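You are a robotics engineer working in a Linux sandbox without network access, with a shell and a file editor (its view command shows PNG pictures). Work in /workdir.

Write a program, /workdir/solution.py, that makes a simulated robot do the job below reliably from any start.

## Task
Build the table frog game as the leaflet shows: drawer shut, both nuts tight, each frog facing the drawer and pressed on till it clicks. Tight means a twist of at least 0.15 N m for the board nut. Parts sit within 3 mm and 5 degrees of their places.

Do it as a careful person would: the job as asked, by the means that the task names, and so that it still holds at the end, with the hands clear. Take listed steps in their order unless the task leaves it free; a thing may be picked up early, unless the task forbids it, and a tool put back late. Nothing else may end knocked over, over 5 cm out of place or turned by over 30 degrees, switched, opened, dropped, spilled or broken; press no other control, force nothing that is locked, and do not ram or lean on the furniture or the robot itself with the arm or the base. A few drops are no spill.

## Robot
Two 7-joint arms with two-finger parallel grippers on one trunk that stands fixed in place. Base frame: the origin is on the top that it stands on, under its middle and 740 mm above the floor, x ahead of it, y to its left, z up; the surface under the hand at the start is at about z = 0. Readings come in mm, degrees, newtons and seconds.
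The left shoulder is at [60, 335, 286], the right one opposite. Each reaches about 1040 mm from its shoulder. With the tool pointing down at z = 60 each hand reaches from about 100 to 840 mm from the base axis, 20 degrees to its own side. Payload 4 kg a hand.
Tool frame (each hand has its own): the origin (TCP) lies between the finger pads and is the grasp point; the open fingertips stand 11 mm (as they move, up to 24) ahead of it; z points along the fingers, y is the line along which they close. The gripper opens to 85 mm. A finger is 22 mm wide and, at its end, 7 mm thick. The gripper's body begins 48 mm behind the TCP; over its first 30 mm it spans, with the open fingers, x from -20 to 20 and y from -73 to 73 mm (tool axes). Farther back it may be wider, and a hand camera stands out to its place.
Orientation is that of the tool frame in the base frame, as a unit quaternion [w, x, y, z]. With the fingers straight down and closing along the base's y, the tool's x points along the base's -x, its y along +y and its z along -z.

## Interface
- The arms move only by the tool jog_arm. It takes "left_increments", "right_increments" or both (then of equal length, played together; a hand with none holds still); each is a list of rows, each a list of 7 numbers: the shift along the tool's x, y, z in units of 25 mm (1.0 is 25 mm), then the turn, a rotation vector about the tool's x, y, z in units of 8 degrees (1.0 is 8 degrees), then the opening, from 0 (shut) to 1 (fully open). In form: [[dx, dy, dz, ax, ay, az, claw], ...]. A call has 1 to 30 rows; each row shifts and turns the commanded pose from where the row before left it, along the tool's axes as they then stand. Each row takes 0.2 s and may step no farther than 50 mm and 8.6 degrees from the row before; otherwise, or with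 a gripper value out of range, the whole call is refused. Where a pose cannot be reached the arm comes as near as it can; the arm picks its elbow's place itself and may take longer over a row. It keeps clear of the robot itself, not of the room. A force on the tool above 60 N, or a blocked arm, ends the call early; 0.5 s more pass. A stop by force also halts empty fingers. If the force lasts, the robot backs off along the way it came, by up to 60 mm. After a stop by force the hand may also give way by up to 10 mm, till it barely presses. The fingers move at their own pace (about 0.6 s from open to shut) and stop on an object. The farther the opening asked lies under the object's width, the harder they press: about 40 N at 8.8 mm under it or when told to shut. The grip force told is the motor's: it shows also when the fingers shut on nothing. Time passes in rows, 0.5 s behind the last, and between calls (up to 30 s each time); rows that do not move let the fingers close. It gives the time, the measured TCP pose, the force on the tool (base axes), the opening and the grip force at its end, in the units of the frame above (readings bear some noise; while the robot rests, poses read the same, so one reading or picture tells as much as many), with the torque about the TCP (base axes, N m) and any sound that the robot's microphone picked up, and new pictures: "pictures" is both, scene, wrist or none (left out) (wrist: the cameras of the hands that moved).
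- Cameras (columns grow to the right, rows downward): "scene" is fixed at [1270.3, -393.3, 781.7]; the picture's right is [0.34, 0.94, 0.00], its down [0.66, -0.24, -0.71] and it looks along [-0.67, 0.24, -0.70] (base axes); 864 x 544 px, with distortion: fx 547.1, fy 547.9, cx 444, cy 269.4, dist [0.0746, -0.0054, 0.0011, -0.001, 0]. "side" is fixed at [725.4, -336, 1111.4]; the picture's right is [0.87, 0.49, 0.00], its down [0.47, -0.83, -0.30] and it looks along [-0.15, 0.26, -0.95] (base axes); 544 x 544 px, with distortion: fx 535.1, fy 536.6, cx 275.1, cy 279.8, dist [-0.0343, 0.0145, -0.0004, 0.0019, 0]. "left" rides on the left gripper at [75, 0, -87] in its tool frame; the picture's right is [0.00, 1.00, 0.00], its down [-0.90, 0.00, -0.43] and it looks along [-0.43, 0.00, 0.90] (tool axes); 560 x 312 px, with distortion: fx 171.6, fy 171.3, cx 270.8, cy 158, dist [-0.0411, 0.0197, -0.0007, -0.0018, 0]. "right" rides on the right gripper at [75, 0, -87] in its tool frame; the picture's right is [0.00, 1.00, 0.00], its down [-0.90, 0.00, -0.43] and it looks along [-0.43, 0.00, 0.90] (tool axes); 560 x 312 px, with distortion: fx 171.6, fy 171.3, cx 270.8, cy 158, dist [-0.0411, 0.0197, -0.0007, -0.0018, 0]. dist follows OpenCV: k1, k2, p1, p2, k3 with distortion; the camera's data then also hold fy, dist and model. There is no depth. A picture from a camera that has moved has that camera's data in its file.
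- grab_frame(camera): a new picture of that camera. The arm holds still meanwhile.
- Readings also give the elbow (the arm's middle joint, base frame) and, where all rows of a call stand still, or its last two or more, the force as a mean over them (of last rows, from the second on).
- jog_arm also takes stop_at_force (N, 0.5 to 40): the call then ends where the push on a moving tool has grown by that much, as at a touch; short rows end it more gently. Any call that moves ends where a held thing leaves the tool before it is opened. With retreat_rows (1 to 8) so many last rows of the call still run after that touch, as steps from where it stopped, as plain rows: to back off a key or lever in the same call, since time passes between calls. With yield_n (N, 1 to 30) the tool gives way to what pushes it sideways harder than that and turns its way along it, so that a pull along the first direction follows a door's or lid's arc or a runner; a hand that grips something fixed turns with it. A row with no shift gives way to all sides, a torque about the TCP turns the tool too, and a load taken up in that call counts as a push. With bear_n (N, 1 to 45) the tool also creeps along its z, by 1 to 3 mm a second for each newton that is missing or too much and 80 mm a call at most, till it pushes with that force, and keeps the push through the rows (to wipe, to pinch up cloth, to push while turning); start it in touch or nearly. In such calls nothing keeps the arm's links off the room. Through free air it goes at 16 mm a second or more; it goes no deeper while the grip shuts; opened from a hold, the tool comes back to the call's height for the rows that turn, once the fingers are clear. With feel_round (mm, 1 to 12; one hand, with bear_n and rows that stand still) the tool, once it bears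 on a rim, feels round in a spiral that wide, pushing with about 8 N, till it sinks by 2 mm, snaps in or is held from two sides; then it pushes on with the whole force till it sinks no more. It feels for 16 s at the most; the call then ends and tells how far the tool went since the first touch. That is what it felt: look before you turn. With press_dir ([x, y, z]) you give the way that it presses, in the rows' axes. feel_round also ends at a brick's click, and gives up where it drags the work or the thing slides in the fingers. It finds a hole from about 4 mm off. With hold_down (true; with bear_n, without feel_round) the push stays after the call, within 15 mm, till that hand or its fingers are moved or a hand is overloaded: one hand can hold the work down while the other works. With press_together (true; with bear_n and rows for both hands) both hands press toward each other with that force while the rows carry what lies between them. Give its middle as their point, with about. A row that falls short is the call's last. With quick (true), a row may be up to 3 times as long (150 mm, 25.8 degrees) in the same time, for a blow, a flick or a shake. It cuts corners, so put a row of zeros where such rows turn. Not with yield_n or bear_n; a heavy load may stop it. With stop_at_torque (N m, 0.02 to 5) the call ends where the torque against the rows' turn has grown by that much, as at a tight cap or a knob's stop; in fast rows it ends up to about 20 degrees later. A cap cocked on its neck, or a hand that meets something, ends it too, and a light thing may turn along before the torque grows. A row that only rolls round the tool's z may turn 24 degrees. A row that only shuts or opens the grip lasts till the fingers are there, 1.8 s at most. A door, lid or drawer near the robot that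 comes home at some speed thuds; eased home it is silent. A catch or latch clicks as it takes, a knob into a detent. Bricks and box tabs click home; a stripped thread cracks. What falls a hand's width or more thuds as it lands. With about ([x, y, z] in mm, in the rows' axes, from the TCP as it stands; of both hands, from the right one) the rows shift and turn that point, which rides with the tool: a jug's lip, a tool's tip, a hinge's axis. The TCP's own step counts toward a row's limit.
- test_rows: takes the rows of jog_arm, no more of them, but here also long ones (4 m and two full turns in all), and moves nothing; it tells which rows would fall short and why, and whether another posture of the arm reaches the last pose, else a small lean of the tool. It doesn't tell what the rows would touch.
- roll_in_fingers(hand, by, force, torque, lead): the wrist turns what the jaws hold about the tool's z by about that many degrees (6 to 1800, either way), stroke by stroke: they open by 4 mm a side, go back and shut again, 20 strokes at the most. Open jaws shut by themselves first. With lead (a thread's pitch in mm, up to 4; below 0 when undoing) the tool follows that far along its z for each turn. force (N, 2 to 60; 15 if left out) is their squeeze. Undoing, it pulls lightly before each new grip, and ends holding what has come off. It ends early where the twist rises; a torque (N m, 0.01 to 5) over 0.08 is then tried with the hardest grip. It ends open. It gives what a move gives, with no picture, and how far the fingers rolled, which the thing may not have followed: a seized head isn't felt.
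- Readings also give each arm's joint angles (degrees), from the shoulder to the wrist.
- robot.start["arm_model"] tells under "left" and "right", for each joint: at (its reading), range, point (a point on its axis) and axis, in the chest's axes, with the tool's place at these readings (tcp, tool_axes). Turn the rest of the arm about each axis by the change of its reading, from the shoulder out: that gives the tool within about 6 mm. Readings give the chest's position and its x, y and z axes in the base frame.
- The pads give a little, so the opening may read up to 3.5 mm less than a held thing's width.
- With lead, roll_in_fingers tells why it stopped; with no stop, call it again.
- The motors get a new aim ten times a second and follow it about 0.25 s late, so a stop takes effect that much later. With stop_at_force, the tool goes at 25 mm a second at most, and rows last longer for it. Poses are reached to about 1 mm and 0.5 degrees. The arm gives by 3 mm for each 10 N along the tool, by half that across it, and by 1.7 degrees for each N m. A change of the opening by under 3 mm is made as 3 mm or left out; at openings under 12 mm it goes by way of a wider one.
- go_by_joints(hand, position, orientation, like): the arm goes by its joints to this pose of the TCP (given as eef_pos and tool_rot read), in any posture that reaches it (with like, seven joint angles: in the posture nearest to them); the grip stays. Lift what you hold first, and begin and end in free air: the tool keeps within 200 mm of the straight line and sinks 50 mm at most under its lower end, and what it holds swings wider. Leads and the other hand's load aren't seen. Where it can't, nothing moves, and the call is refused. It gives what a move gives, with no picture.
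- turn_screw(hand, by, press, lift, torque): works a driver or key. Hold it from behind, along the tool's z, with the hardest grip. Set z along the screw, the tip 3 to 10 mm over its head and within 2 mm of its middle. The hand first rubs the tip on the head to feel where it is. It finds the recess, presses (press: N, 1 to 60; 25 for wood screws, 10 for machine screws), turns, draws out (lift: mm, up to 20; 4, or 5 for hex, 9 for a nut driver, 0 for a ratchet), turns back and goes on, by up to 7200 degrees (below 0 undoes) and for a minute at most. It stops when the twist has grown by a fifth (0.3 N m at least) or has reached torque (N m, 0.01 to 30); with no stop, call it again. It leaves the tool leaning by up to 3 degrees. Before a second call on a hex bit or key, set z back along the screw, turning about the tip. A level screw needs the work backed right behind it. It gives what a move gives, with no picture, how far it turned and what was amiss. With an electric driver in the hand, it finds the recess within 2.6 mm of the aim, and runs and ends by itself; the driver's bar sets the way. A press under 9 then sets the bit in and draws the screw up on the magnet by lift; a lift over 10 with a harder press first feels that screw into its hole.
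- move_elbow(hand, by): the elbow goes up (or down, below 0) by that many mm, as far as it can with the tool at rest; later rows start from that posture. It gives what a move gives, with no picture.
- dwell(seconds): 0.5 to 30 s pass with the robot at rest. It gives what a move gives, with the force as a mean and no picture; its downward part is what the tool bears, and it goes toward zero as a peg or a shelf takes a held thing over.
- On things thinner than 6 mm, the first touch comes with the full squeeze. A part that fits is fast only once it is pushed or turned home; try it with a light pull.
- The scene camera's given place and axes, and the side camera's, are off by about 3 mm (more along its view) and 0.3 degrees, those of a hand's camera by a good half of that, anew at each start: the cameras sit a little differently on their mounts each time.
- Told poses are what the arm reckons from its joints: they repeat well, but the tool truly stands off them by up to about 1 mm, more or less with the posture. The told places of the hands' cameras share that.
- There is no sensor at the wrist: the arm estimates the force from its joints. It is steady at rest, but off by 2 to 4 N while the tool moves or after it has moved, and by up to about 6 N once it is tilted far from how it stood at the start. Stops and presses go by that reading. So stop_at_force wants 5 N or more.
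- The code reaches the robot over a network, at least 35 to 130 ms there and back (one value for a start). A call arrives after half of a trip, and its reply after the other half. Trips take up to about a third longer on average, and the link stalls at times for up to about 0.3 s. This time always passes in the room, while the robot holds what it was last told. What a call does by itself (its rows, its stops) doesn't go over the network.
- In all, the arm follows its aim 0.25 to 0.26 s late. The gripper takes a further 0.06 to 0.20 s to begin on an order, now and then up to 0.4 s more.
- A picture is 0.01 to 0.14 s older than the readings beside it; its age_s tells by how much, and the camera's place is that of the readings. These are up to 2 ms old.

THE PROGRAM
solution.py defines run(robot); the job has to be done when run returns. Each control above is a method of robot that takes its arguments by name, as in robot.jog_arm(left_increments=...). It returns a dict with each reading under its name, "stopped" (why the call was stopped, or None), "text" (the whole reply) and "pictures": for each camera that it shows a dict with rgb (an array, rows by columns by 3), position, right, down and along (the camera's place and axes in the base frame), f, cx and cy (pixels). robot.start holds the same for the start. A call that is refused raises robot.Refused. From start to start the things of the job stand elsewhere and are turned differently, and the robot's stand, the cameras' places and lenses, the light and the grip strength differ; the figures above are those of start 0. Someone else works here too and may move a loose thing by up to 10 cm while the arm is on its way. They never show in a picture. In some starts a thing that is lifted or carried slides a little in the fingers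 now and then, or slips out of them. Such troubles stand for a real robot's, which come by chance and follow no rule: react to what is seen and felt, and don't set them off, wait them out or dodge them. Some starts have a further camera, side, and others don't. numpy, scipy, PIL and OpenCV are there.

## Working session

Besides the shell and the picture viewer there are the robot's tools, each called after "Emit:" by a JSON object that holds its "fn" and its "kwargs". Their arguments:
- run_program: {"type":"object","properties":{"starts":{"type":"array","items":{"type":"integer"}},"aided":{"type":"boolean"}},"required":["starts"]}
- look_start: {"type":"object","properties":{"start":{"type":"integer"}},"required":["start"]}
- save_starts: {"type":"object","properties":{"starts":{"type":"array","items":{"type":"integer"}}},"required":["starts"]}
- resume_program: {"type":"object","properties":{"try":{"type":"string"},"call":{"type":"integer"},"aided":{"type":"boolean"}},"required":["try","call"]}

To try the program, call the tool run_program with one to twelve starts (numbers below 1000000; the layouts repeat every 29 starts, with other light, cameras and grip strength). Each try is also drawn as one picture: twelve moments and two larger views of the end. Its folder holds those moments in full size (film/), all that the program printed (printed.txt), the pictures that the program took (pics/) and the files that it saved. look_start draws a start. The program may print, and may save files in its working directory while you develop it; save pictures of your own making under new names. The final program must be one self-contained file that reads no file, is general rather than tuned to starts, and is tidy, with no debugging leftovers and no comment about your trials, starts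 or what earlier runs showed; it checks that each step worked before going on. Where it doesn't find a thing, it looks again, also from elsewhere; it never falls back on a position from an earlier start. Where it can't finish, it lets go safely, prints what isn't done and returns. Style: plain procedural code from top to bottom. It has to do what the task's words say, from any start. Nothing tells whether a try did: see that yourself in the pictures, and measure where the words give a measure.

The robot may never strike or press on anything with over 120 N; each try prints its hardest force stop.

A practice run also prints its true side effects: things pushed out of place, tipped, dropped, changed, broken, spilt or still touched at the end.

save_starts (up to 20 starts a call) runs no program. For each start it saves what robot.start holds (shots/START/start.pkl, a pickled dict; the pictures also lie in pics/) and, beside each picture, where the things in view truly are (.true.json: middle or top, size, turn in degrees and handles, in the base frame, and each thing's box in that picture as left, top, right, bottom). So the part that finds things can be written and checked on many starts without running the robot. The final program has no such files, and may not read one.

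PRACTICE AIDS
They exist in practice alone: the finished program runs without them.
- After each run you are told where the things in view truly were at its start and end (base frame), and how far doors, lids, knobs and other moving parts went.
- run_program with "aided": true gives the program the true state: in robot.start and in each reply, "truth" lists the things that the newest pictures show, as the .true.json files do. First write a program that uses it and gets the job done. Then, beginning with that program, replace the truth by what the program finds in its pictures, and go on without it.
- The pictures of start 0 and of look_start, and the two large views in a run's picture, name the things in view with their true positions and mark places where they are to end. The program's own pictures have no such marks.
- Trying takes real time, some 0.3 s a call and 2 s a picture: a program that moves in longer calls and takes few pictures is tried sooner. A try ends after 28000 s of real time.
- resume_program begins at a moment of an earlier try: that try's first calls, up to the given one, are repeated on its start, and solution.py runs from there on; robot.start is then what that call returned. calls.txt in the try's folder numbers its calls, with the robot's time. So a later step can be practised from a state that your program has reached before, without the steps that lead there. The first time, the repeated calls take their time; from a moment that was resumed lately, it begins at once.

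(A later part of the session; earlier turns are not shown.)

```bash
cd /workdir && for s in 44 45 46 47 49 50 51 54; do echo "== $s"; grep -B3 "TROUBLE" runs/030_start$s/log.txt | grep -v "backboard\|holder\|^--" | cut -c1-175; done | head -150
```

```text
== 44
1052.4 c322   locate cabinet 0.82 [0.19 -0.03 0.15 | -0.12 -0.13 -0.04]  1 ERR -1.2 0.9 0.9 y0.0 t0.1
1052.4 c322   locate board 0.81 [-0.04 -0.02 0.19 | 0.17 -0.07 0.01]  1 ERR -1.5 0.1 1.6 y-0.0 t0.5
1052.4 c322   locate small frog 1 0.56 [0.52 -0.85 0.15 | -1.79 -0.02 4.56] others 0.48 1 ERR -0.5 0.3 0.5 y2.5 t1.6
1052.4 c322 TROUBLE the small frog 1 isn't where it was
1170.2 c378     <jog_arm> {'stop_at_force': 7} stopped in row 6 (right hand): touch
1172.2 c378   set down small frog 2 [1.04 -0.55 1.40 | -0.03 -0.46 0.10] [0.5, 0.1, 0.3]
1175.0 c381   locate small frog 2 0.64 [6.02 -7.79 0.04 | -0.01 -0.00 -20.86] others 0.54 1 ERR! -0.8 0.5 -0.5 y-12.5 t0.0
1175.0 c381 TROUBLE the small frog 2 has moved
1175.0 c381 fetch small frog 2 24 24 ['45', '49', '53']
1175.0 c381 pick small frog 2 ('small frog 2', 'right', 0) 45 [296.2 35.7 0.0 | yaw 0.5 tilt 0.0] [296.2 35.7 26.1 | yaw -89.5 tilt 0.0]
1185.9 c385   locate small frog 2 0.57 [0.56 1.77 -0.10 | -0.00 0.01 8.51] others 0.49 1 ERR! -0.0 2.3 -0.6 y-3.9 t0.0
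1185.9 c385 TROUBLE the small frog 2 isn't where it was
1341.5 c457   held big frog 0.78 [-0.55 0.03 1.24 | -0.31 -0.58 0.26] 1 ERR -0.6 1.7 -0.9 y-0.6 t0.5
1345.2 c459   set down big frog [-1.50 0.41 -0.58 | -0.10 0.08 -0.19] [-1.3, 2.6, 0.8]
1347.7 c462   locate big frog 0.51 [8.69 -7.79 -0.23 | 0.01 0.02 7.28] others 0.31 1 ERR! -1.5 2.3 -0.2 y16.8 t0.0
1347.7 c462 TROUBLE the big frog isn't where it was
== 45
1197.3 c391 fetch small frog 2 28 22 ['51', '56', '57']
1197.3 c391 pick small frog 2 ('small frog 2', 'left', 0) 51 [250.1 -76.7 0.1 | yaw 93.3 tilt 0.0] [250.1 -76.7 26.2 | yaw 3.3 tilt 0.0]
1214.1 c396   locate small frog 2 0.74 [80.92 -50.82 0.40 | -0.01 0.01 7.22] others 0.17 1 ERR -0.6 1.2 -0.0 y1.5 t0.0
1214.1 c396 TROUBLE the small frog 2 has moved
== 46
1111.2 c351     <jog_arm> {'stop_at_force': 7} stopped in row 6 (left hand): touch
1113.2 c351   set down small frog 1 [1.00 -0.02 1.92 | 0.23 -0.26 -0.07] [-2.7, 0.8, 0.8]
1116.0 c354   locate small frog 1 0.57 [4.09 -2.12 0.01 | -0.00 -0.01 -6.36] others 0.44 1 ERR! 1.4 0.6 0.5 y-3.2 t0.0
1116.0 c354 TROUBLE the small frog 1 isn't where it was
== 47
 330.0 c105 fetch drawer 16 11 ['69', '71', '72']
 330.0 c105 pick drawer ('drawer', 'left', 56) 69 [650.8 120.9 0.2 | yaw 90.1 tilt 0.0] [694.4 146.9 41.0 | yaw -89.9 tilt 0.0]
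 342.7 c111   locate drawer 0.98 [-20.78 -82.44 -0.35 | -0.01 -0.11 0.43]  1 ERR -0.7 1.2 -0.2 y-0.5 t0.1
 342.7 c111 TROUBLE the drawer has moved
 451.5 c163   locate divider 1 0.97 [-0.21 -0.06 -0.26 | -0.29 0.24 0.07]  1 ERR -0.6 0.9 0.5 y-0.0 t0.5
 457.4 c167   grasp [-0.20 0.20 -0.11 | 0.25 -0.35 0.22] opening 6.0 of 6 40.9
 460.9 c169 TROUBLE the divider 1 slipped out of the fingers
1219.3 c380   grasp [0.01 0.40 -0.27 | -0.03 0.49 0.03] opening 32.4 of 32 42.4
1222.4 c383   held small frog 1 0.79 [-0.08 0.32 -1.45 | 0.03 -0.38 1.68] 1 ERR -0.1 0.3 2.0 y-1.0 t0.2
1222.4 c384     <go_by_joints> {'hand': 'right'} stopped (right hand): the held thing left the tool; the commanded pose is now the measured one
1225.7 c384 TROUBLE the small frog 1 slipped out of the fingers
1397.9 c456 fetch small frog 2 26 26 ['43', '48', '48']
1397.9 c456 pick small frog 2 ('small frog 2', 'left', 0) 43 [295.7 -105.9 -0.1 | yaw 9.7 tilt 0.0] [295.7 -105.9 26.0 | yaw -80.3 tilt 0.0]
1415.3 c461   locate small frog 2 0.81 [-1.42 0.83 0.23 | -0.01 -0.02 -13.10] others 0.62 1 ERR 0.1 1.5 -0.4 y2.6 t0.0
1415.3 c461 TROUBLE the small frog 2 lies otherwise than it seemed
== 49
 208.7 c59 stopover drawer [490.0 -220.0 0.0 | yaw -166.2 tilt 0.0]
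 208.7 c59 pick drawer ('drawer', 'right', 95) 41 [890.3 -74.2 -1.9 | yaw -103.2 tilt 0.1] [864.2 -146.8 33.9 | yaw -13.1 tilt 35.0]
 225.9 c63   locate drawer 0.86 [-2.94 9.60 0.95 | -0.15 0.07 0.03]  1 ERR 2.4 -0.5 -0.9 y-0.1 t0.1
 225.9 c63 TROUBLE the drawer lies otherwise than it seemed
1314.2 c437   held big frog 0.67 [1.17 0.21 0.11 | -0.32 0.07 -0.23] 1 ERR -1.3 0.9 -1.9 y-0.1 t0.0
1318.0 c439   set down big frog [-0.87 0.31 -1.03 | 0.01 -0.10 -0.14] [0.5, -0.9, -1.3]
1320.8 c442   locate big frog 0.64 [-1.77 -5.96 -0.77 | 0.00 0.01 -25.15] others 0.34 1 ERR 1.3 -0.2 -0.8 y0.1 t0.0
1320.8 c442 TROUBLE the big frog has moved
== 50
 241.9 c69   locate big frog 0.83 [0.10 -0.50 -0.51 | 0.04 -0.72 0.61] others 0.59 1 ERR 0.1 0.9 0.3 y0.6 t-0.3
 248.2 c73   grasp [0.35 0.17 -0.11 | -0.18 -0.04 0.50] opening 43.9 of 46 40.9
 249.8 c75     <jog_arm> {} stopped in row 1 (left hand): the held thing left the tool; the commanded pose is now the measured one
 250.9 c75 TROUBLE the big frog slipped out of the fingers
 413.2 c122   locate cabinet 0.81 [0.52 -0.41 0.14 | -0.13 -0.07 -0.16]  1 ERR -1.4 0.4 1.7 y0.4 t0.0
 418.6 c126   grasp [-0.49 -0.19 0.34 | 0.05 -0.04 0.06] opening 24.1 of 24 40.8
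 420.2 c128     <jog_arm> {} stopped in row 4 (right hand): the held thing left the tool; the commanded pose is now the measured one
 421.7 c128 TROUBLE the cabinet slipped out of the fingers
1232.1 c379   locate small frog 1 0.76 [0.31 0.25 1.02 | -0.28 0.26 0.83] others 0.67 1 ERR 0.5 -0.0 0.3 y-1.8 t-0.3
1237.6 c383   grasp [-0.22 -0.05 -0.11 | 0.24 -0.10 0.34] opening 31.2 of 32 41.5
1237.6 c384     <jog_arm> {} stopped in row 5 (left hand): the held thing left the tool; the commanded pose is now the measured one
1239.1 c384 TROUBLE the small frog 1 slipped out of the fingers
1395.4 c446   locate small frog 1 0.75 [-0.55 1.75 -0.11 | -0.00 -0.00 0.47] others 0.63 1 ERR -0.8 1.8 -0.4 y2.1 t0.0
1401.1 c450   grasp [0.23 0.40 0.03 | -0.16 0.19 0.24] opening 32.0 of 32 40.5
1402.7 c452     <jog_arm> {} stopped in row 4 (left hand): the held thing left the tool; the commanded pose is now the measured one
1404.3 c452 TROUBLE the small frog 1 slipped out of the fingers
1662.3 c560   grasp [0.61 -0.67 -0.93 | 0.25 -0.22 -0.05] opening 31.2 of 32 41.1
1665.3 c563   held small frog 2 0.74 [-0.01 -0.22 -0.31 | -0.78 0.98 -1.08] 1 ERR -1.7 0.9 1.8 y-1.2 t0.2
1666.9 c565     <go_by_joints> {'hand': 'left'} stopped (left hand): the held thing left the tool; the commanded pose is now the measured one
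1674.4 c565 TROUBLE the small frog 2 slipped out of the fingers
1763.6 c588     <jog_arm> {'stop_at_force': 6} stopped in row 7 (right hand): touch
1765.6 c588 drag small frog 2 [ 20. 100.   0.] 6 [214.9 -104.4 19.8 | yaw -29.9 tilt 87.4] [227.7 -79.2 56.9 | yaw 89.9 tilt 14.8] [-1.4, 1.9, 3.3]
1769.6 c589   dragged [245.5 19.3 25.0 | yaw 89.9 tilt 15.0] [-4.7, -2.2, 6.7]
1771.6 c590 TROUBLE the small frog 2 had to be drawn into the open
1896.0 c625     <jog_arm> {'stop_at_force': 6} stopped in row 5 (left hand): touch
1897.7 c625 drag small frog 2 [ 20. 100.   0.] 6 [210.6 -94.8 24.3 | yaw -27.9 tilt 70.2] [224.4 -79.9 56.8 | yaw -30.3 tilt 0.1] [-0.2, -1.2, 1.4]
1901.7 c626   dragged [243.5 19.6 23.8 | yaw -30.3 tilt 0.4] [-2.7, -3.3, 7.0]
1903.7 c627 TROUBLE the small frog 2 had to be drawn into the open
1963.3 c645   locate small frog 2 0.74 [-1.23 0.09 -0.77 | 0.05 -0.44 0.05] others 0.75 1 ERR -1.8 1.0 2.2 y1.3 t-0.8
1969.2 c649   grasp [0.01 0.72 -0.61 | 0.23 -0.01 0.06] opening 32.4 of 32 40.9
1969.2 c650     <jog_arm> {'stop_at_force': 18} stopped in row 8 (left hand): the held thing left the tool; the commanded pose is now the measured one
1971.1 c650 TROUBLE the small frog 2 slipped out of the fingers
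2088.6 c689   held small frog 2 0.92 [1.66 -0.09 -1.00 | 0.03 -2.48 -2.52] 1 ERR! -0.2 2.8 2.0 y9.0 t-0.8
2088.6 c689 pick small frog 2 ('small frog 2', 'right', 64) 0 [471.8 -81.2 323.5 | yaw -123.0 tilt 74.8] [481.1 -100.0 331.2 | yaw -13.6 tilt 56.3]
2093.6 c692   locate small frog 2 0.65 [2.59 0.61 -0.16 | 0.01 0.42 29.69] others 0.59 1 ERR -2.1 0.3 0.1 y-0.9 t-0.6
2093.6 c692 TROUBLE the small frog 2 has moved
2111.2 c696   held small frog 2 0.86 [2.49 -5.19 -0.25 | -10.49 -2.76 23.73] 1 ERR! -2.3 2.6 -1.1 y4.0 t3.3
2111.2 c696 pick small frog 2 ('small frog 2', 'right', 0) 17 [527.8 -20.3 302.2 | yaw -50.0 tilt 76.3] [521.7 -44.9 308.4 | yaw 170.5 tilt 76.3]
2118.8 c699   locate small frog 2 0.52 [0.44 1.94 0.46 | 0.04 -0.24 120.32] others 0.49 1 ERR 1.2 1.1 -1.3 y54.8 t3.3
2118.8 c699 TROUBLE the small frog 2 isn't where it was
2322.5 c789 fetch wheel 14 4 ['34', '47', '52']
2322.5 c789 pick wheel ('wheel', 'left', 3) 34 [72.4 -188.0 0.2 | yaw -2.6 tilt 0.0] [72.5 -185.3 25.4 | yaw -92.6 tilt 15.0]
2337.2 c795   locate wheel 0.78 [-42.44 -8.01 -0.22 | -0.01 0.01 -0.12]  1 ERR! 7.6 2.9 -0.3 y0.2 t0.0
2337.2 c795 TROUBLE the wheel has moved
2337.2 c795 fetch wheel 14 4 ['45', '46', '55']
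2337.2 c795 pick wheel ('wheel', 'left', 3) 45 [29.6 -194.1 -0.0 | yaw -2.8 tilt 0.0] [29.8 -191.4 25.2 | yaw -92.7 tilt 15.0]
2339.9 c798   locate wheel 0.73 [-43.47 -9.78 -0.20 | 0.01 -0.00 0.34]  1 ERR -0.2 1.2 -0.5 y0.6 t0.0
2339.9 c798 TROUBLE the wheel has moved
== 51
1147.5 c373     <jog_arm> {'stop_at_force': 7} stopped in row 6 (right hand): touch
1149.7 c373   set down small frog 1 [0.83 0.13 1.26 | -0.11 -0.14 -0.12] [0.3, 1.8, 1.2]
1152.3 c376   locate small frog 1 0.62 [9.86 -0.86 0.03 | 0.00 -0.01 15.88] others 0.47 1 ERR -2.1 1.7 -0.5 y0.2 t0.0
1152.3 c376 TROUBLE the small frog 1 has moved
1261.7 c427   grasp [-0.32 -0.63 -0.16 | 0.05 0.14 -0.01] opening 31.9 of 32 42.2
1264.8 c430   held small frog 2 0.53 [0.89 0.06 -2.93 | -0.01 0.38 0.61] 1 ERR -0.4 -0.8 -0.5 y-3.2 t-1.0
1266.9 c432     <go_by_joints> {'hand': 'right'} heard: thud / stopped (right hand): the held thing left the tool; the commanded pose is now the measured one
1272.0 c432 TROUBLE the small frog 2 slipped out of the fingers
== 54
1475.9 c504 stopover wheel [410.0 0.0 0.0 | yaw 134.3 tilt 0.0]
1475.9 c504 pick wheel ('wheel', 'right', 1) 16 [517.9 -79.4 0.2 | yaw 96.2 tilt 0.0] [517.9 -79.4 26.7 | yaw 96.2 tilt 0.0]
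1485.7 c508   locate wheel 0.60 [12.38 -46.88 -0.30 | 0.00 -0.01 -4.30]  1 ERR! -1.8 -2.1 -0.4 y-3.2 t0.0
1485.7 c508 TROUBLE the wheel has moved
1485.7 c508 stopover wheel [470.0 20.0 0.0 | yaw -135.7 tilt 0.0]
1485.7 c508 pick wheel ('wheel', 'right', 0) 23 [563.2 -62.1 -0.1 | yaw 91.8 tilt 0.0] [563.2 -62.1 26.4 | yaw -88.2 tilt 0.0]
1499.0 c511   locate wheel 0.66 [11.99 -30.04 0.08 | -0.01 0.01 2.88]  1 ERR -0.2 0.8 -0.4 y-0.3 t0.0
1499.0 c511 TROUBLE the wheel has moved
```

```bash
cd /workdir && cat tools/build.py && wc -l dev/*.py && cat dev/i_handle.py
```

```text
import sys,glob,re,os
LIB=['a_math','b_kin','c_shapes','c_parts','d_edges','e_space','f_move','g_see','h_find','i_handle','j_job','k_run']
def source(*tails):
    return ''.join(open(f'/workdir/dev/{f}.py').read() for f in LIB+list(tails) if os.path.exists(f'/workdir/dev/{f}.py'))
def clean():
    lines=[l for l in source().split('\n') if not l.strip().startswith(('DBG(','checkpoint(','true_report('))]
    s='\n'.join(lines).replace('dev_begin(','begin(').replace('print(f"{trouble}"[:50])','print(trouble)')
    compile(s,'solution.py','exec'); assert 'DBG' not in s
    return s
if __name__=='__main__':
    open('/workdir/solution.py','w').write(clean() if sys.argv[1:]==['clean'] else source(*sys.argv[1:]))
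    85 dev/a_math.py
    93 dev/b_kin.py
     3 dev/c1.py
   201 dev/c_parts.py
   130 dev/c_shapes.py
   138 dev/d_edges.py
   238 dev/e_space.py
   159 dev/f_move.py
    81 dev/g_see.py
   395 dev/h_find.py
   589 dev/i_handle.py
   240 dev/j_job.py
    77 dev/k_run.py
    12 dev/r1.py
    26 dev/t0.py
    21 dev/t1.py
    11 dev/t10.py
     6 dev/t2.py
     7 dev/t3.py
     7 dev/t4.py
    22 dev/t5.py
    22 dev/t6.py
     5 dev/t7.py
    18 dev/t8.py
     6 dev/t9.py
    74 dev/x_dbg.py
    33 dev/x_drop.py
    65 dev/x_exp.py
  2764 total


# ---------------------------------------------------------------- choosing a hand and a grip

def options_for(name):
    """Each grip of a thing with each hand; those that went wrong before cost more."""
    return [{**grip, "hand": hand, "key": (name, hand, i), "cost": grip["cost"] + S["failures"].get((name, hand, i), 0)}
            for hand in HANDS for i, grip in enumerate(kind_of(name)["grips"])]


def blame(option, cost):
    S["failures"][option["key"]] = S["failures"].get(option["key"], 0) + cost


def has_failed(option):
    return S["failures"].get(option["key"], 0) >= 30


def off_table(poses, option):
    """Whether the hand keeps off the table at each of these tool poses."""
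    blocks = hand_blocks(option["width"])
    return (clearance(poses, blocks[:10], [TABLE]) > 0.5) & (clearance(poses, blocks[10:], [TABLE]) > 8)


def workable(name, options, track, stage):
    """The options with which a thing can be led along a track of its poses, and be let go at the end; the best first.

    Each gets, under the stage's name, the posture to begin in: "take" goes the way backward, "put" forward."""
    found = []
    for hand in HANDS:
        still = thing_blocks(name, *HANDS) + parked_blocks(hand)
        mine = [option for option in options if option["hand"] == hand and off_table(track[-1] @ option["pose"], option)[0]]
        poses = [o["pose"] @ o["slant"] if stage == "take" else o["pose"] for o in mine]
        paths = np.array([[T @ pose for T in track] + [backed(track[-1] @ pose, d) for d in (20, 45, 70)] for pose in poses])
        rooms = np.array([clearance(path, hand_blocks(o["gape"]), still + [column(hand)]).min() for o, path in zip(mine, paths)])
        free = np.flatnonzero(rooms > 0.5)
        if len(free):
            Q, costs = postures_for(hand, paths[free] if stage == "take" else paths[free, ::-1], still + [TABLE])
            found += [{**mine[i], stage: q, "cost": mine[i]["cost"] + cost + 3 * max(0, 8 - rooms[i])}
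                      for i, q, cost in zip(free, Q, costs) if np.isfinite(cost)]
    return sorted(found, key=lambda option: option["cost"])


def downward(T):
    return [raised(T, 70), raised(T, 25), T]


def way_out(name):
    """The poses, from the top down, through which a thing is lifted: higher if it lies on other things."""
    T = pose_of(name)
    resting = T if S["things"][name]["on"] else settled(kind_of(name), T)
    return downward(resting)[bool(S["things"][name]["on"]) or resting is not T:]


def table_poses(inset, step, turns):
    spots = level_grid(MIDDLE, step, 1500 // step)[:, :2]
    return np.array([shift(*spot) for spot in spots[off_known_table(spots, inset) == 0]])[:, None] @ [turn("z", yaw) for yaw in turns]


def awkwardness(spots):
    """Grows where an arm has to stretch for a spot, or to fold."""
    far = np.linalg.norm(np.reshape(spots, (-1, 1, 2)) - [S["arm"][hand]["points"][1, :2] for hand in HANDS], axis=2)
    near = np.minimum(far.min(1) - 330, np.linalg.norm(np.reshape(spots, (-1, 2)), axis=1) - 280)
    return 0.1 * np.maximum(0, far.max(1) - 560) + 0.2 * np.maximum(0, -near)


def free_poses(name, rest, reserved):
    """Poses in which a thing could rest on the table, clear of everything, the roomy and handy ones first."""
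    skin = apply(rest, kind_of(name)["skin"][:, :3])
    middle, half = (skin.max(0) + skin.min(0))[:2] / 2, np.ptp(skin, axis=0)[:2] / 2
    frames = table_poses(10 + half.min() / 2, 20, yaw_of(pose_of("cabinet")) + np.arange(0, 360, 45)).reshape(-1, 4, 4)
    still = thing_blocks(name, *HANDS) + POST + [column(hand) for hand in HANDS]
    room = clearance(frames, [block(-half[0], half[0], -half[1], half[1], 0, 150)], still + list(reserved), 80.0)
    cost = awkwardness(frames[:, :2, 3]) - 0.4 * room + 0.01 * np.linalg.norm(frames[:, :2, 3] - pose_of(name)[:2, 3], axis=1)
    cost += RANDOM.uniform(0, 15, len(cost))
    return [frames[i] @ shift(*-middle) @ rest for i in np.argsort(cost) if room[i] > 8]


def plan_stopover(name, taking, wanted, reserved):
    """A grip, and a pose on the table from which one of the wanted grips can be had, or from which it can be stood up."""
    lying = max(kind_of(name)["rests"], key=lambda rest: rest[2, :3] @ pose_of(name)[2, :3])
    standing = [o for o in options_for(name) if off_table(np.array([o["tipped"], lying]) @ o["pose"], o).all()]
    for rest, later, first in ((np.eye(4), wanted, taking), (lying, standing, [{**o, "tipped": np.eye(4)} for o in taking])):
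        first = [{**o, "pose": o["tipped"] @ o["pose"]} for o in first if off_table(rest @ o["tipped"] @ o["pose"], o)[0]][:8]
        plans = []
        for i, T in enumerate(free_poses(name, rest, reserved)[:300] if first and later else []):
            putting = workable(name, first, downward(T), "put")
            again = putting and workable(name, later[:10], downward(T)[1:], "take")
            if again:
                best = putting[0]
                plans.append((best["cost"] + again[0]["cost"] + len(plans), {**best, "pose": inv(best["tipped"]) @ best["pose"]}, T @ best["tipped"]))
            if len(plans) == 8 or (plans and i > 80):
                break
        if plans:
            return min(plans, key=lambda plan: plan[0])
    return np.inf, None, None


def arms_apart(postures):
    """How far each arm keeps from the other arm and its hand, given a posture for each hand."""
    left, right = (arm_blocks(hand, postures[hand]) for hand in HANDS)
    return min(clearance(np.eye(4), left[:2], right, 90.0)[0], clearance(np.eye(4), right[:2], left, 90.0)[0])


def plan_handover(name, taking, wanted):
    """A grip, and the other hand's grip that takes the thing over from it in the air, each with its posture there."""
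    pairs = [(first, then) for first in taking[:30] for then in wanted if first["hand"] != then["hand"] and np.all(clearance(
        [inv(first["pose"]) @ backed(then["pose"], back) for back in (0, 25, 70)], hand_blocks(then["gape"]), hand_blocks(first["gape"])) > 5)]
    poses = np.array([nudge([*RANDOM.normal([430, 0, 330], [70, 110, 40]), *vector]) @ shift(*-kind_of(name)["middle"])
                      for vector in Rotation.from_quat(RANDOM.normal(size=(500, 4))).as_rotvec(degrees=True)])
    still, plans = thing_blocks(name) + POST + [TABLE], []
    for pair in sorted(pairs, key=lambda pair: pair[0]["cost"] + pair[1]["cost"] + RANDOM.uniform(0, 10))[:8]:
        fit = poses[np.all([(poses @ o["pose"])[:, 2, 2] < 0.25 for o in pair], 0)][:60]
        fit = fit[np.all([clearance(fit @ o["pose"], hand_blocks(85), still) > 30 for o in pair], 0)]
        if len(fit):
            (A, a), (B, b) = (postures_for(o["hand"], [[backed(T @ o["pose"], back) for back in backs] for T in fit], still)
                              for o, backs in zip(pair, ((70, 35, 0), (0, 35, 70))))
            for i in np.argsort(a + b)[:6]:
                if arms_apart({pair[0]["hand"]: A[i], pair[1]["hand"]: B[i]}) > 80:
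                    plans.append((a[i] + b[i] + pair[0]["cost"] + pair[1]["cost"], {**pair[0], "put": A[i]}, {**pair[1], "take": B[i]}))
    return min(plans + [(np.inf, None, None)], key=lambda plan: plan[0])


def arc(length, degrees):
    """The shift of a plate's free edge while the plate is raised, from lying along x, about its other edge."""
    return shift(length * (np.cos(np.radians(degrees)) - 1) + degrees / 22, 0, length * np.sin(np.radians(degrees)))


def plan_raising(name):
    """For the backboard lying flat: a frame on one edge, the length across, a hand to bar that edge and one to lift."""
    def pushers(x, facing, lean, width, slants):
        poses = [flat(x, 0, facing, 22 * np.sin(np.radians(lean)) + 5) @ DOWN @ turn("y", -lean) @ turn("x", slant)
                 @ shift(11, 0, -fingertip(width) - 0.13 * abs(slant)) for slant in slants]
        return [{"hand": hand, "pose": pose, "width": width, "gape": width, "slant": np.eye(4), "cost": 5 * abs(slant)}
                for hand in HANDS for pose, slant in zip(poses, slants)]

    T, plans = on_table(kind_of(name), pose_of(name)), []
    upward = flat(*apply(T, kind_of(name)["middle"])[:2], np.degrees(np.arctan2(T[1, 2], T[0, 2])))
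    for yaw, length, extra in ((0, 128, 0), (90, 180, 100), (270, 180, 100), (180, 128, 150)):
        frame = upward @ turn("z", yaw) @ shift(-length / 2)
        track = [frame @ arc(length, degrees) for degrees in (90, 60, 30, 0)]
        bars = workable(name, pushers(-8, 0, 30, 50, (0,)) + pushers(-8, 0, 30, 0, (-25, 25)), [frame], "take")
        for lifter in bars and workable(name, pushers(length + 10, 180, 9, 50, (0,)) + pushers(length + 10, 180, 9, 0, (-20, 20)), track, "take"):
            hand, q = lifter["hand"], lifter["take"]
            postures = q, follow(hand, q, track[0] @ lifter["pose"], 8)[0][0]
            plans += [(bar["cost"] + lifter["cost"] + extra, frame, length, bar, lifter) for bar in bars if bar["hand"] != hand
                      and all(arms_apart({bar["hand"]: bar["take"], hand: posture}) > 40 for posture in postures)]
    return min(plans, key=lambda plan: plan[0] + RANDOM.uniform(0, 80))[1:] if plans else None


# ---------------------------------------------------------------- keeping track of things

SPINS = (0, -15, 15, -30, 30, 45)  # by which the wheel may have turned about its axle


def fit_wheel(views, T, spreads):
    """Fits the wheel, which may have spun about its axle; the pose returned has the spin of T."""
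    fits = [refine(views, KINDS["wheel"], T @ spun(spin), [*spreads[:3], 8, *spreads[3:]], thing_blocks("wheel"), (4, 3, 2, 1.5, 1.5), T)
            for spin in SPINS]
    found, share = max(fits, key=lambda fit: fit[1])
    return found @ spun(-rotvec(inv(T) @ found)[0]), share


def locate(views, name, slack=3.0):
    """Corrects the pose of a thing, after that of what bears it, by pictures; slack is how far off it may be."""
    part, on = shape_of(name), S["things"][name]["on"]
    if on in S["things"]:
        locate(views, on, slack)
    T, screens = pose_of(name), thing_blocks(name)
    starts = [T]
    if on == "holder":
        starts += [T @ shift(along) @ turn("x", lean) for along in (0, -8, 8) for lean in (0, -5, 5, -10, 10)][1:]
    if part["round"]:
        starts += [T @ turn("z", spun) for spun in range(30, 360, 30)]
    if name.startswith("nut") and not on:
        starts += [T @ part["rests"][1]]
    if on in S["things"]:
        spreads, axes = np.array([0.6, 0.6, 0.4, 1, 0.4, 0.4]) * slack, T
    elif on or settled(part, T) is T:
        spreads, axes = np.full(6, 0.7 * slack), T
    else:
        rocking = 2.5 if part["round"] and T[2, 2] < 0.9 else 0.2
        spreads, axes = np.array([slack, slack, 0.3 * slack, rocking, rocking, slack]), np.eye(4)
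        starts = [on_table(part, start) for start in starts] if slack > 1 else starts
    spreads[5] = 0.01 if part["symmetry"] <= 10 else 12 if part["round"] and T[2, 2] > 0.9 else spreads[5]
    fit = lambda T: refine(views, part, T, spreads, screens, (4, 3, 2, 1.5), axes)
    if name == "wheel" and on == "board":
        fits = [fit_wheel(views, start, [1.8, 1.8, 2.5, 1.2, 1.2]) for start in (T, home_of(name))]
    else:
        fits = [best_fit(fit, starts[0], 4, 0.7, 0 if name == "wheel" else 6)] + [fit(start) for start in starts[1:]]
    if on is None and slack > 1 and max(share for _, share in fits) < 0.72:
        fits += [fit(found) for merit, found, _ in search(name, views, T[:3, 3], 110, 2) if merit > sure(name)]
    T, share = fits[np.argmax([share + 0.04 * (i == 0) for i, (_, share) in enumerate(fits)])]
    DBG('  locate', name, '%.2f' % share, D(inv(pose_of(name)) @ T), 'others %.2f' % max([f[1] for f in fits if gap(f[0], T)[1] > 20] + [0]) if part["round"] else '', len(views), ERR(name, T))
    if share < (0.58 if part["round"] else 0.5):
        S["lost"].add(name)
        raise Trouble(f"the {name} isn't where it was")
    T = facing(views, name, T)
    far, angle = gap(pose_of(name), T)
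    put(name, T, on)
    if far > 15 or angle > 15:
        raise Trouble(f"the {name} has moved")


def inspect(name):
    """Corrects the pose of a thing by pictures from two sides; tells whether one of them at least shows it there."""
    views = views_round(apply(pose_of(name), kind_of(name)["middle"]), 2, 200 if kind_of(name)["cell"] > 3 else 160)
    for some in [views, views] + [[view] for view in views]:
        lost = set(S["lost"])
        try:
            locate(some, name)
            return True
        except Trouble:
            S["lost"] = lost
    return False


def see_held(views, hand):
    """Corrects, by pictures, how a thing sits in the fingers: it may have slid down or swung between the pads."""
    name = held_by(hand)
    part, grip = kind_of(name), S["things"][name]["grip"]["pose"]
    seat = S["things"][name]["pose"] @ grip
    seat = seat if part["round"] else nudge([seat[0, 3], 0, seat[2, 3], 0, rotvec(seat)[1], 0])
    axes = tool(hand) @ shift(0, 0, fingertip(opening_of(hand)) - 8)
    axes = axes @ turn("y", np.degrees(np.arctan2(-axes[2, 0], -axes[2, 2])))
    spreads = [len(views), 0.5, 4, 0.5 if part["round"] else 1.5, 4, 0.01 if part["symmetry"] <= 10 else 8 if part["round"] else 1.5]
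    part = {**part, "middle": apply(inv(pose_of(name)), axes[:3, 3])}
    by_axle = name == "wheel" and abs(grip[0, 1]) > 0.9
    starts = [raised(tool(hand) @ start @ inv(grip), -down) @ spun(spin)
              for start in (seat, np.eye(4)) for down in (0, 5, 10) for spin in SPINS[:None if by_axle else 1]]
    swung = [axes @ shift(0, 0, down) @ turn("y", swing) @ inv(axes) @ starts[0]
             for swing in (-8, 8, -16, 16, -26, 26) for down in (-6, 4)]
    fit = lambda start: refine(views, part, start, spreads, thing_blocks(name), axes=axes)
< truncated lines 275-331 >
...(hand, option["gape"])
        glide(hand, backed(tool(hand), 70), pace=15)
        S["lost"].add(name)
        raise Trouble(f"the fingers didn't get hold of the {name}")
    bearer, gape, lifted = S["things"][name]["on"], S["things"][name].get("grip", option)["gape"], way_out(name)
    x, _, z = (inv(tool(hand)) @ pose_of(name) @ option["pose"])[:3, 3]
    S["things"][name].update(on=hand, pose=shift(x, 0, z) @ inv(option["pose"]), grip=option)
    if bearer in HANDS:
        set_claw(bearer, gape)
        glide(bearer, backed(tool(bearer), 70), pace=12)
    elif not bearer and len(lifted) == 2:
        glide(hand, raised(tool(hand), 25), pace=6)
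    elif glide(hand, raised(tool(hand), lifted[0][2, 3] - lifted[-1][2, 3]), pace=4, stop_at_force=9 if bearer else 18):
        let_go(hand)
        put(name, pose_of(name), bearer)
        S["lost"].add(name)
        raise Trouble(f"the {name} is stuck")
    if bearer not in HANDS and len(lifted) == 2:
        glide(hand, backed(tool(hand), 45), pace=12)
    blame(option, -15)
    see_held([look(hand)], hand)


def holding(name, T):
    """The tool pose that brings a held thing into this pose."""
    return T @ inv(S["things"][name]["pose"])


def set_down(hand, T):
    """Lowers the held thing onto the table."""
    name = held_by(hand)
    see_held([look(hand)], hand)
    glide(hand, holding(name, raised(T, 60)), holding(name, raised(T, 20)), pace=12)
    glide(hand, holding(name, raised(T, -2)), pace=4, stop_at_force=7)
    DBG('  set down', name, D(inv(T) @ pose_of(name)), S["now"][hand + "_ft_force"])
    if pose_of(name)[2, 3] - T[2, 3] > (20 if has_failed(S["things"][name]["grip"]) else 7):
        glide(hand, raised(tool(hand), 60), pace=12)
        raise Trouble(f"something is in the way under the {name}")
    let_go(hand)
    put(name, on_table(kind_of(name), pose_of(name)))
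    locate([look(hand)], name)


def carry(name, option):
    """Takes a thing, unless the hand has it already, and brings it to the start of the option's track."""
    if not held_by(option["hand"]):
        pick(name, option)
    park(other(option["hand"]))
    travel(option["hand"], option["put"])


def takings(name, options):
    """Of these options, the ones by which a thing can be taken now; or the one by which it is held."""
    thing = S["things"][name]
    if thing["on"] in HANDS:
        grip = thing["grip"]
        return [{**grip, "pose": inv(thing["pose"]), "cost": 0, "final": grip["final"] and not has_failed(grip)}]
    return workable(name, options, way_out(name), "take")


def finals(name):
    return sorted((option for option in options_for(name) if option["final"]), key=lambda option: option["cost"])


def plan_drag(name):
    """Shifts, from the last one back, that lead a thing past the others to a place where the hands get at it."""
    T, part, size = pose_of(name), kind_of(name), 41
    moves = np.array([shift(*point) for point in level_grid((0, 0, 0), 20, size)])
    still = thing_blocks(name, *HANDS) + POST + [column(hand) for hand in HANDS]
    room = clearance(moves @ raised(T, 2), part["blocks"], still, 60.0)
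    spots = (apply(T, part["middle"]) + moves[:, :3, 3])[:, :2]
    toll = (2 * np.maximum(0, 8 - room) + 0.2 * off_known_table(spots, 30)).reshape(size, size)
    far = np.where(np.arange(size ** 2) == size ** 2 // 2, 0, 1e6).reshape(size, size)
    for _ in range(size):
        far = np.minimum(far, ndimage.grey_erosion(far, structure=-np.hypot(*np.mgrid[-1:2, -1:2])) + toll)
    cost = far.ravel() + 0.3 * (awkwardness(spots) - room) + RANDOM.uniform(0, 5, size ** 2) + 1e3 * (far.ravel() < 1.5)
    thing, ends = dict(S["things"][name]), np.argsort(cost)[:200:3]
    for end in (*ends, ends[0]):
        put(name, on_table(part, moves[end] @ T))
        if plan_raising(name) if name == "backboard" else takings(name, options_for(name)):
            break
    S["things"][name].update(thing)
    path = [end]
    while far.flat[path[-1]]:
        near = np.flatnonzero(np.linalg.norm(spots - spots[path[-1]], axis=1) < 30)
        path.append(near[far.flat[near].argmin()])
    return list(moves[path])


def drag(name):
    """Presses shut fingers on a thing that no grip gets at, and draws it to where there is more room."""
    T, part, moves = pose_of(name), kind_of(name), plan_drag(name)
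    skin, middle = apply(T, part["skin"][:, :3]), apply(T, part["middle"])
    top = max(skin, key=lambda point: point[2] - 2 * np.linalg.norm((point - middle)[:2]))
    touches = [grip for closing in range(0, 180, 30) for z, leans in ((10, (0,)), (13, (-15, 15, -30, 30, -50, 50)))
               for grip in turned(inv(T), grips(top + z * UP, 0, closing, leans, 0))]
    S["lost"].add(name)
    while len(moves) > 1:
        track = [move @ T for move in moves[:-1:3]] + [raised(T, 8)]
        if workable(name, [{**grip, "hand": hand} for hand in HANDS for grip in touches], track, "take"):
            hand, _ = reach_for(name, touches, track)
            glide(hand, raised(tool(hand), -20), pace=3, stop_at_force=6)
            DBG('drag', name, moves[0][:3, 3], len(moves), P(T), P(tool(hand)), S["now"][hand + "_ft_force"])
            glide(hand, *[move @ tool(hand) for move in moves[::-1]], pace=8, bear_n=7, press_dir=(-UP @ tool(hand)[:3, :3]).tolist())
            DBG('  dragged', P(tool(hand)), S["now"][hand + "_ft_force"])
            glide(hand, raised(tool(hand), 10), backed(raised(tool(hand), 10), 60), pace=10)
            put(name, moves[0] @ T)
            S["things"][name]["dropped"] = settled(part, T) is T
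            raise Trouble(f"the {name} had to be drawn into the open")
        moves = moves[1 + len(moves) // 4:]
    raise Trouble(f"no hand gets at the {name}")


def plumb(name, hand, foot):
    """Shifts the hand that presses on a plate's upper edge till it is seen upright; foot's y runs along its lower edge."""
    part = kind_of(name)
    for _ in range(4):
        views = [look(camera) for camera in HANDS]
        starts = [foot @ shift(off) @ turn("y", lean) @ inv(foot) @ pose_of(name) for off in (0, -6, 6, 12) for lean in range(-12, 13, 4)]
        T, share = max((refine(views, part, start, [4, 6, 1, 0.5, 3, 3], thing_blocks(name), axes=foot) for start in starts),
                       key=lambda fit: fit[1])
        overhang = 2 * apply(T, part["middle"])[2] * np.sin(np.radians(rotvec(inv(foot) @ T @ inv(pose_of(name)) @ foot)[1]))
        DBG('  plumb', '%.2f %.1f' % (share, overhang), D(inv(foot) @ T @ inv(pose_of(name)) @ foot), ERR(name, T))
        if share < 0.45 or abs(overhang) < 2:
            return
        bear(hand, -UP, 9, 5, shift(*-overhang * foot[:3, 0]), hold_down=True)


def raise_plate(name, frame, length, bar, lifter):
    """Pushes a lying plate against one hand's fingertips, and tips it up with the other's till it stands on its edge."""
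    lying = inv(frame) @ on_table(kind_of(name), pose_of(name))
    park(lifter["hand"])
    for option in (bar, lifter):
        hand = option["hand"]
        set_claw(hand, option["gape"])
        travel(hand, option["take"])
        glide(hand, raised(frame, 10) @ option["pose"], pace=10, stop_at_force=12)
        glide(hand, raised(frame, -9) @ option["pose"], pace=2, stop_at_force=6)
        glide(hand, raised(tool(hand), 1))
        DBG('  at the edge', D(inv(frame) @ tool(hand) @ inv(option["pose"])), S["now"][hand + "_ft_force"])
    glide(hand, frame @ shift(-26) @ inv(frame) @ tool(hand), pace=3, stop_at_force=7)
    bear(hand, -frame[:3, 0], 9, 5, hold_down=True)
    start = inv(frame) @ tool(hand)
    DBG('  pinched', D(start @ inv(lifter["pose"])), S["now"][hand + "_ft_force"])
    for degrees in range(15, 91, 15):
        inward = (frame @ turn("y", 7.5 - degrees))[:3, 0]
        bear(hand, -inward, 9, 6, frame @ arc(length, degrees) @ start @ inv(tool(hand)), hold_down=True)
        DBG('  raised', degrees, D(inv(frame @ arc(length, degrees) @ start) @ tool(hand)), S["now"][hand + "_ft_force"])
    foot = frame @ shift((start @ inv(lifter["pose"]))[0, 3] + 18)
    put(name, foot @ turn("y", -90) @ lying)
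    plumb(name, hand, foot)
    glide(hand, raised(tool(hand), 8), pace=2)
    glide(hand, raised(tool(hand), 50), pace=10)
    glide(bar["hand"], backed(tool(bar["hand"]), 70), pace=6)
    S["lost"].add(name)
    raise Trouble(f"the {name} had to be stood up")


def move_aside(name, wanted, reserved=()):
    """Moves a thing toward where one of the wanted grips gets at it: to a free spot, into the other hand or into the open."""
    empty_hands(name)
    held = S["things"][name]["on"] in HANDS
    taking = [option for option in takings(name, options_for(name)) if held or not has_failed(option)]
    _, option, T = plan_stopover(name, taking, wanted, reserved) if name != "backboard" else (0, None, None)
    if option:
        DBG('stopover', name, P(T))
        carry(name, option)
        return set_down(option["hand"], T)
    for later in (wanted, options_for(name)):
        _, option, then = plan_handover(name, taking, later)
        if option:
            DBG('handover', name, option["key"], then["key"])
            carry(name, option)
            see_held([look(option["hand"])], option["hand"])
            return pick(name, then)
    if held:
        raise Trouble(f"there is no way to take the {name} anew")
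    if not inspect(name):
        S["lost"].add(name)
        raise Trouble(f"the {name} isn't where it was")
    lying = name == "backboard" and apply(pose_of(name), kind_of(name)["skin"][:, :3])[:, 2].max() < 13
    raising = lying and plan_raising(name)
    if raising:
        DBG('raise', P(raising[0]), raising[1], raising[2]["hand"], raising[2]["gape"], raising[3]["gape"])
        return raise_plate(name, *raising)
    return None if not taking and takings(name, options_for(name)) else drag(name)


def empty_hands(but=None):
    for hand in HANDS:
        if held_by(hand) not in (None, but):
            move_aside(held_by(hand), finals(held_by(hand)))


def fetch(name, track):
    """Brings a thing to the start of a track, in a grip that can lead it along that; returns the hand."""
    empty_hands(name)
    for _ in range(4):
        ending = workable(name, finals(name), track, "put")
        direct = workable(name, [option for option in takings(name, ending) if option["final"]], track, "put")
        DBG('fetch', name, len(ending), len(direct), ['%.0f' % o["cost"] for o in direct[:3]])
        if direct:
            carry(name, direct[0])
            return direct[0]["hand"]
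        if not ending:
            break
        move_aside(name, ending)
    raise Trouble(f"no grip leads the {name} to its place")


def reach_for(name, ways, track):
    """Brings an empty hand, in the best of these grips, to the last of a thing's poses; returns the hand and the grip."""
    empty_hands()
    options = workable(name, [{**grip, "hand": hand} for hand in HANDS for grip in ways], track, "take")
    if not options:
        raise Trouble(f"no hand gets at the {name}")
    come_near(options[0])
    glide(options[0]["hand"], track[-1] @ options[0]["pose"], pace=10, stop_at_force=12)
    return options[0]["hand"], options[0]["pose"]


def watch(hand, point, way):
    """Brings the other hand to where it sees a point by the held thing from the front or the back, clear of its way."""
    arm = arm_blocks(hand, joints(hand))[:2]
    body = placed(tool(hand), hand_blocks(85)[10:])
    busy = [(frame, half, radius + 40) for frame, half, radius in arm] + placed(tool(hand), hand_blocks(85) + blocks_on(hand))
    poses = [aimed(point, distance, yaw_of(pose_of(held_by(hand))) + face + aside, lean)
             for aside in (0, -20, 20, -40, 40, -55, 55) for distance, lean in ((270, -30), (330, -25)) for face in (90, 270)]
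    poses = [T for T in poses if not hidden((T @ MOUNT)[:3, 3], point[None], arm + body, 10)[0]]
    set_claw(other(hand), 85)
    with suppress(NoWay):
        if poses and go_to(other(hand), poses, busy + placed(shift(*way), busy)):
            S["watcher"] = other(hand)
    DBG('  watch', S["watcher"], D(inv(pose_of(held_by(hand))) @ tool(other(hand)) @ MOUNT))


def pictures_of_work(hand, slack):
    """A hand's picture of the work and, if the other hand watches, that one's too, set right by what both see well."""
    views = [look(hand)]
    if S["watcher"]:
        both = "drawer" if held_by(hand) == "drawer" else "cabinet"
        if both == "drawer":
            see_held(views, hand)
        else:
            locate(views, both, slack)
        second, T = look(other(hand)), pose_of(both)
        fit = lambda T: refine([second], shape_of(both), T, [2, 2, 2, 0.2, 0.2, 0.3], thing_blocks(both))
        seen, share = best_fit(fit, T, 3, 0.75, 0)
        DBG('  witness', '%.2f' % share, D(inv(T) @ seen))
        if share > 0.35 and np.all(np.less(gap(T, seen), (7, 2))):
            views.append({**second, "pose": T @ inv(seen) @ second["pose"]})
    return views


def look_at_work(hand, base, slack):
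    """Corrects, by pictures, the poses of what a hand holds and of the thing that it is to go into."""
    views = pictures_of_work(hand, slack)
    see_held(views, hand)
    locate(views, base, slack)


def aim(hand, base, goal):
    """Brings the held thing into a pose given in another thing's frame, by pictures that show them both."""
    name = held_by(hand)
    for slack in (3, 1, 1, 1):
        look_at_work(hand, base, slack)
        far, angle = gap(pose_of(name), pose_of(base) @ goal)
        DBG('  aim', D(inv(pose_of(base) @ goal) @ pose_of(name)))
        glide(hand, holding(name, pose_of(base) @ goal), pace=10, stop_at_force=12)
        if far < 2 and angle < 1.5:
            return


def insert(hand, base, goal, depth):
    """Lowers the held thing, by depth, into its goal in the base's frame; where it catches, it feels for the opening.

    A thing that is wedged is left as it is."""
    name = held_by(hand)

    def left():
        return (inv(pose_of(base) @ goal) @ pose_of(name))[2, 3]

    def lower(far):
        stopped = glide(hand, shift(*-pose_of(base)[:3, 2] * far) @ tool(hand), pace=4, stop_at_force=7)
        DBG('  slid', D(inv(pose_of(base) @ goal) @ pose_of(name)), S["now"][hand + "_ft_force"])
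        return stopped

    for feel in (2, 3, 4):
        aim(hand, base, raised(goal, depth + 4))
        lower(left() + 1)
        if left() > max(depth - 4, depth / 2):
            bear(hand, -UP, 9, feel_round=feel)
            DBG('  felt', D(inv(pose_of(base) @ goal) @ pose_of(name)), S["now"][hand + "_ft_force"])
        if 2 < left() < depth - 2:
            lower(left() + 1)
        see_held(pictures_of_work(hand, 1), hand)
        DBG('  inserted', D(inv(pose_of(base) @ goal) @ pose_of(name)), S["now"][hand + "_ft_force"])
        if left() < 2 + 0.06 * depth or (lower(left() - depth - 8) and left() < depth - 2):
            return
    raise Trouble(f"the {name} doesn't go into the {base}")
```

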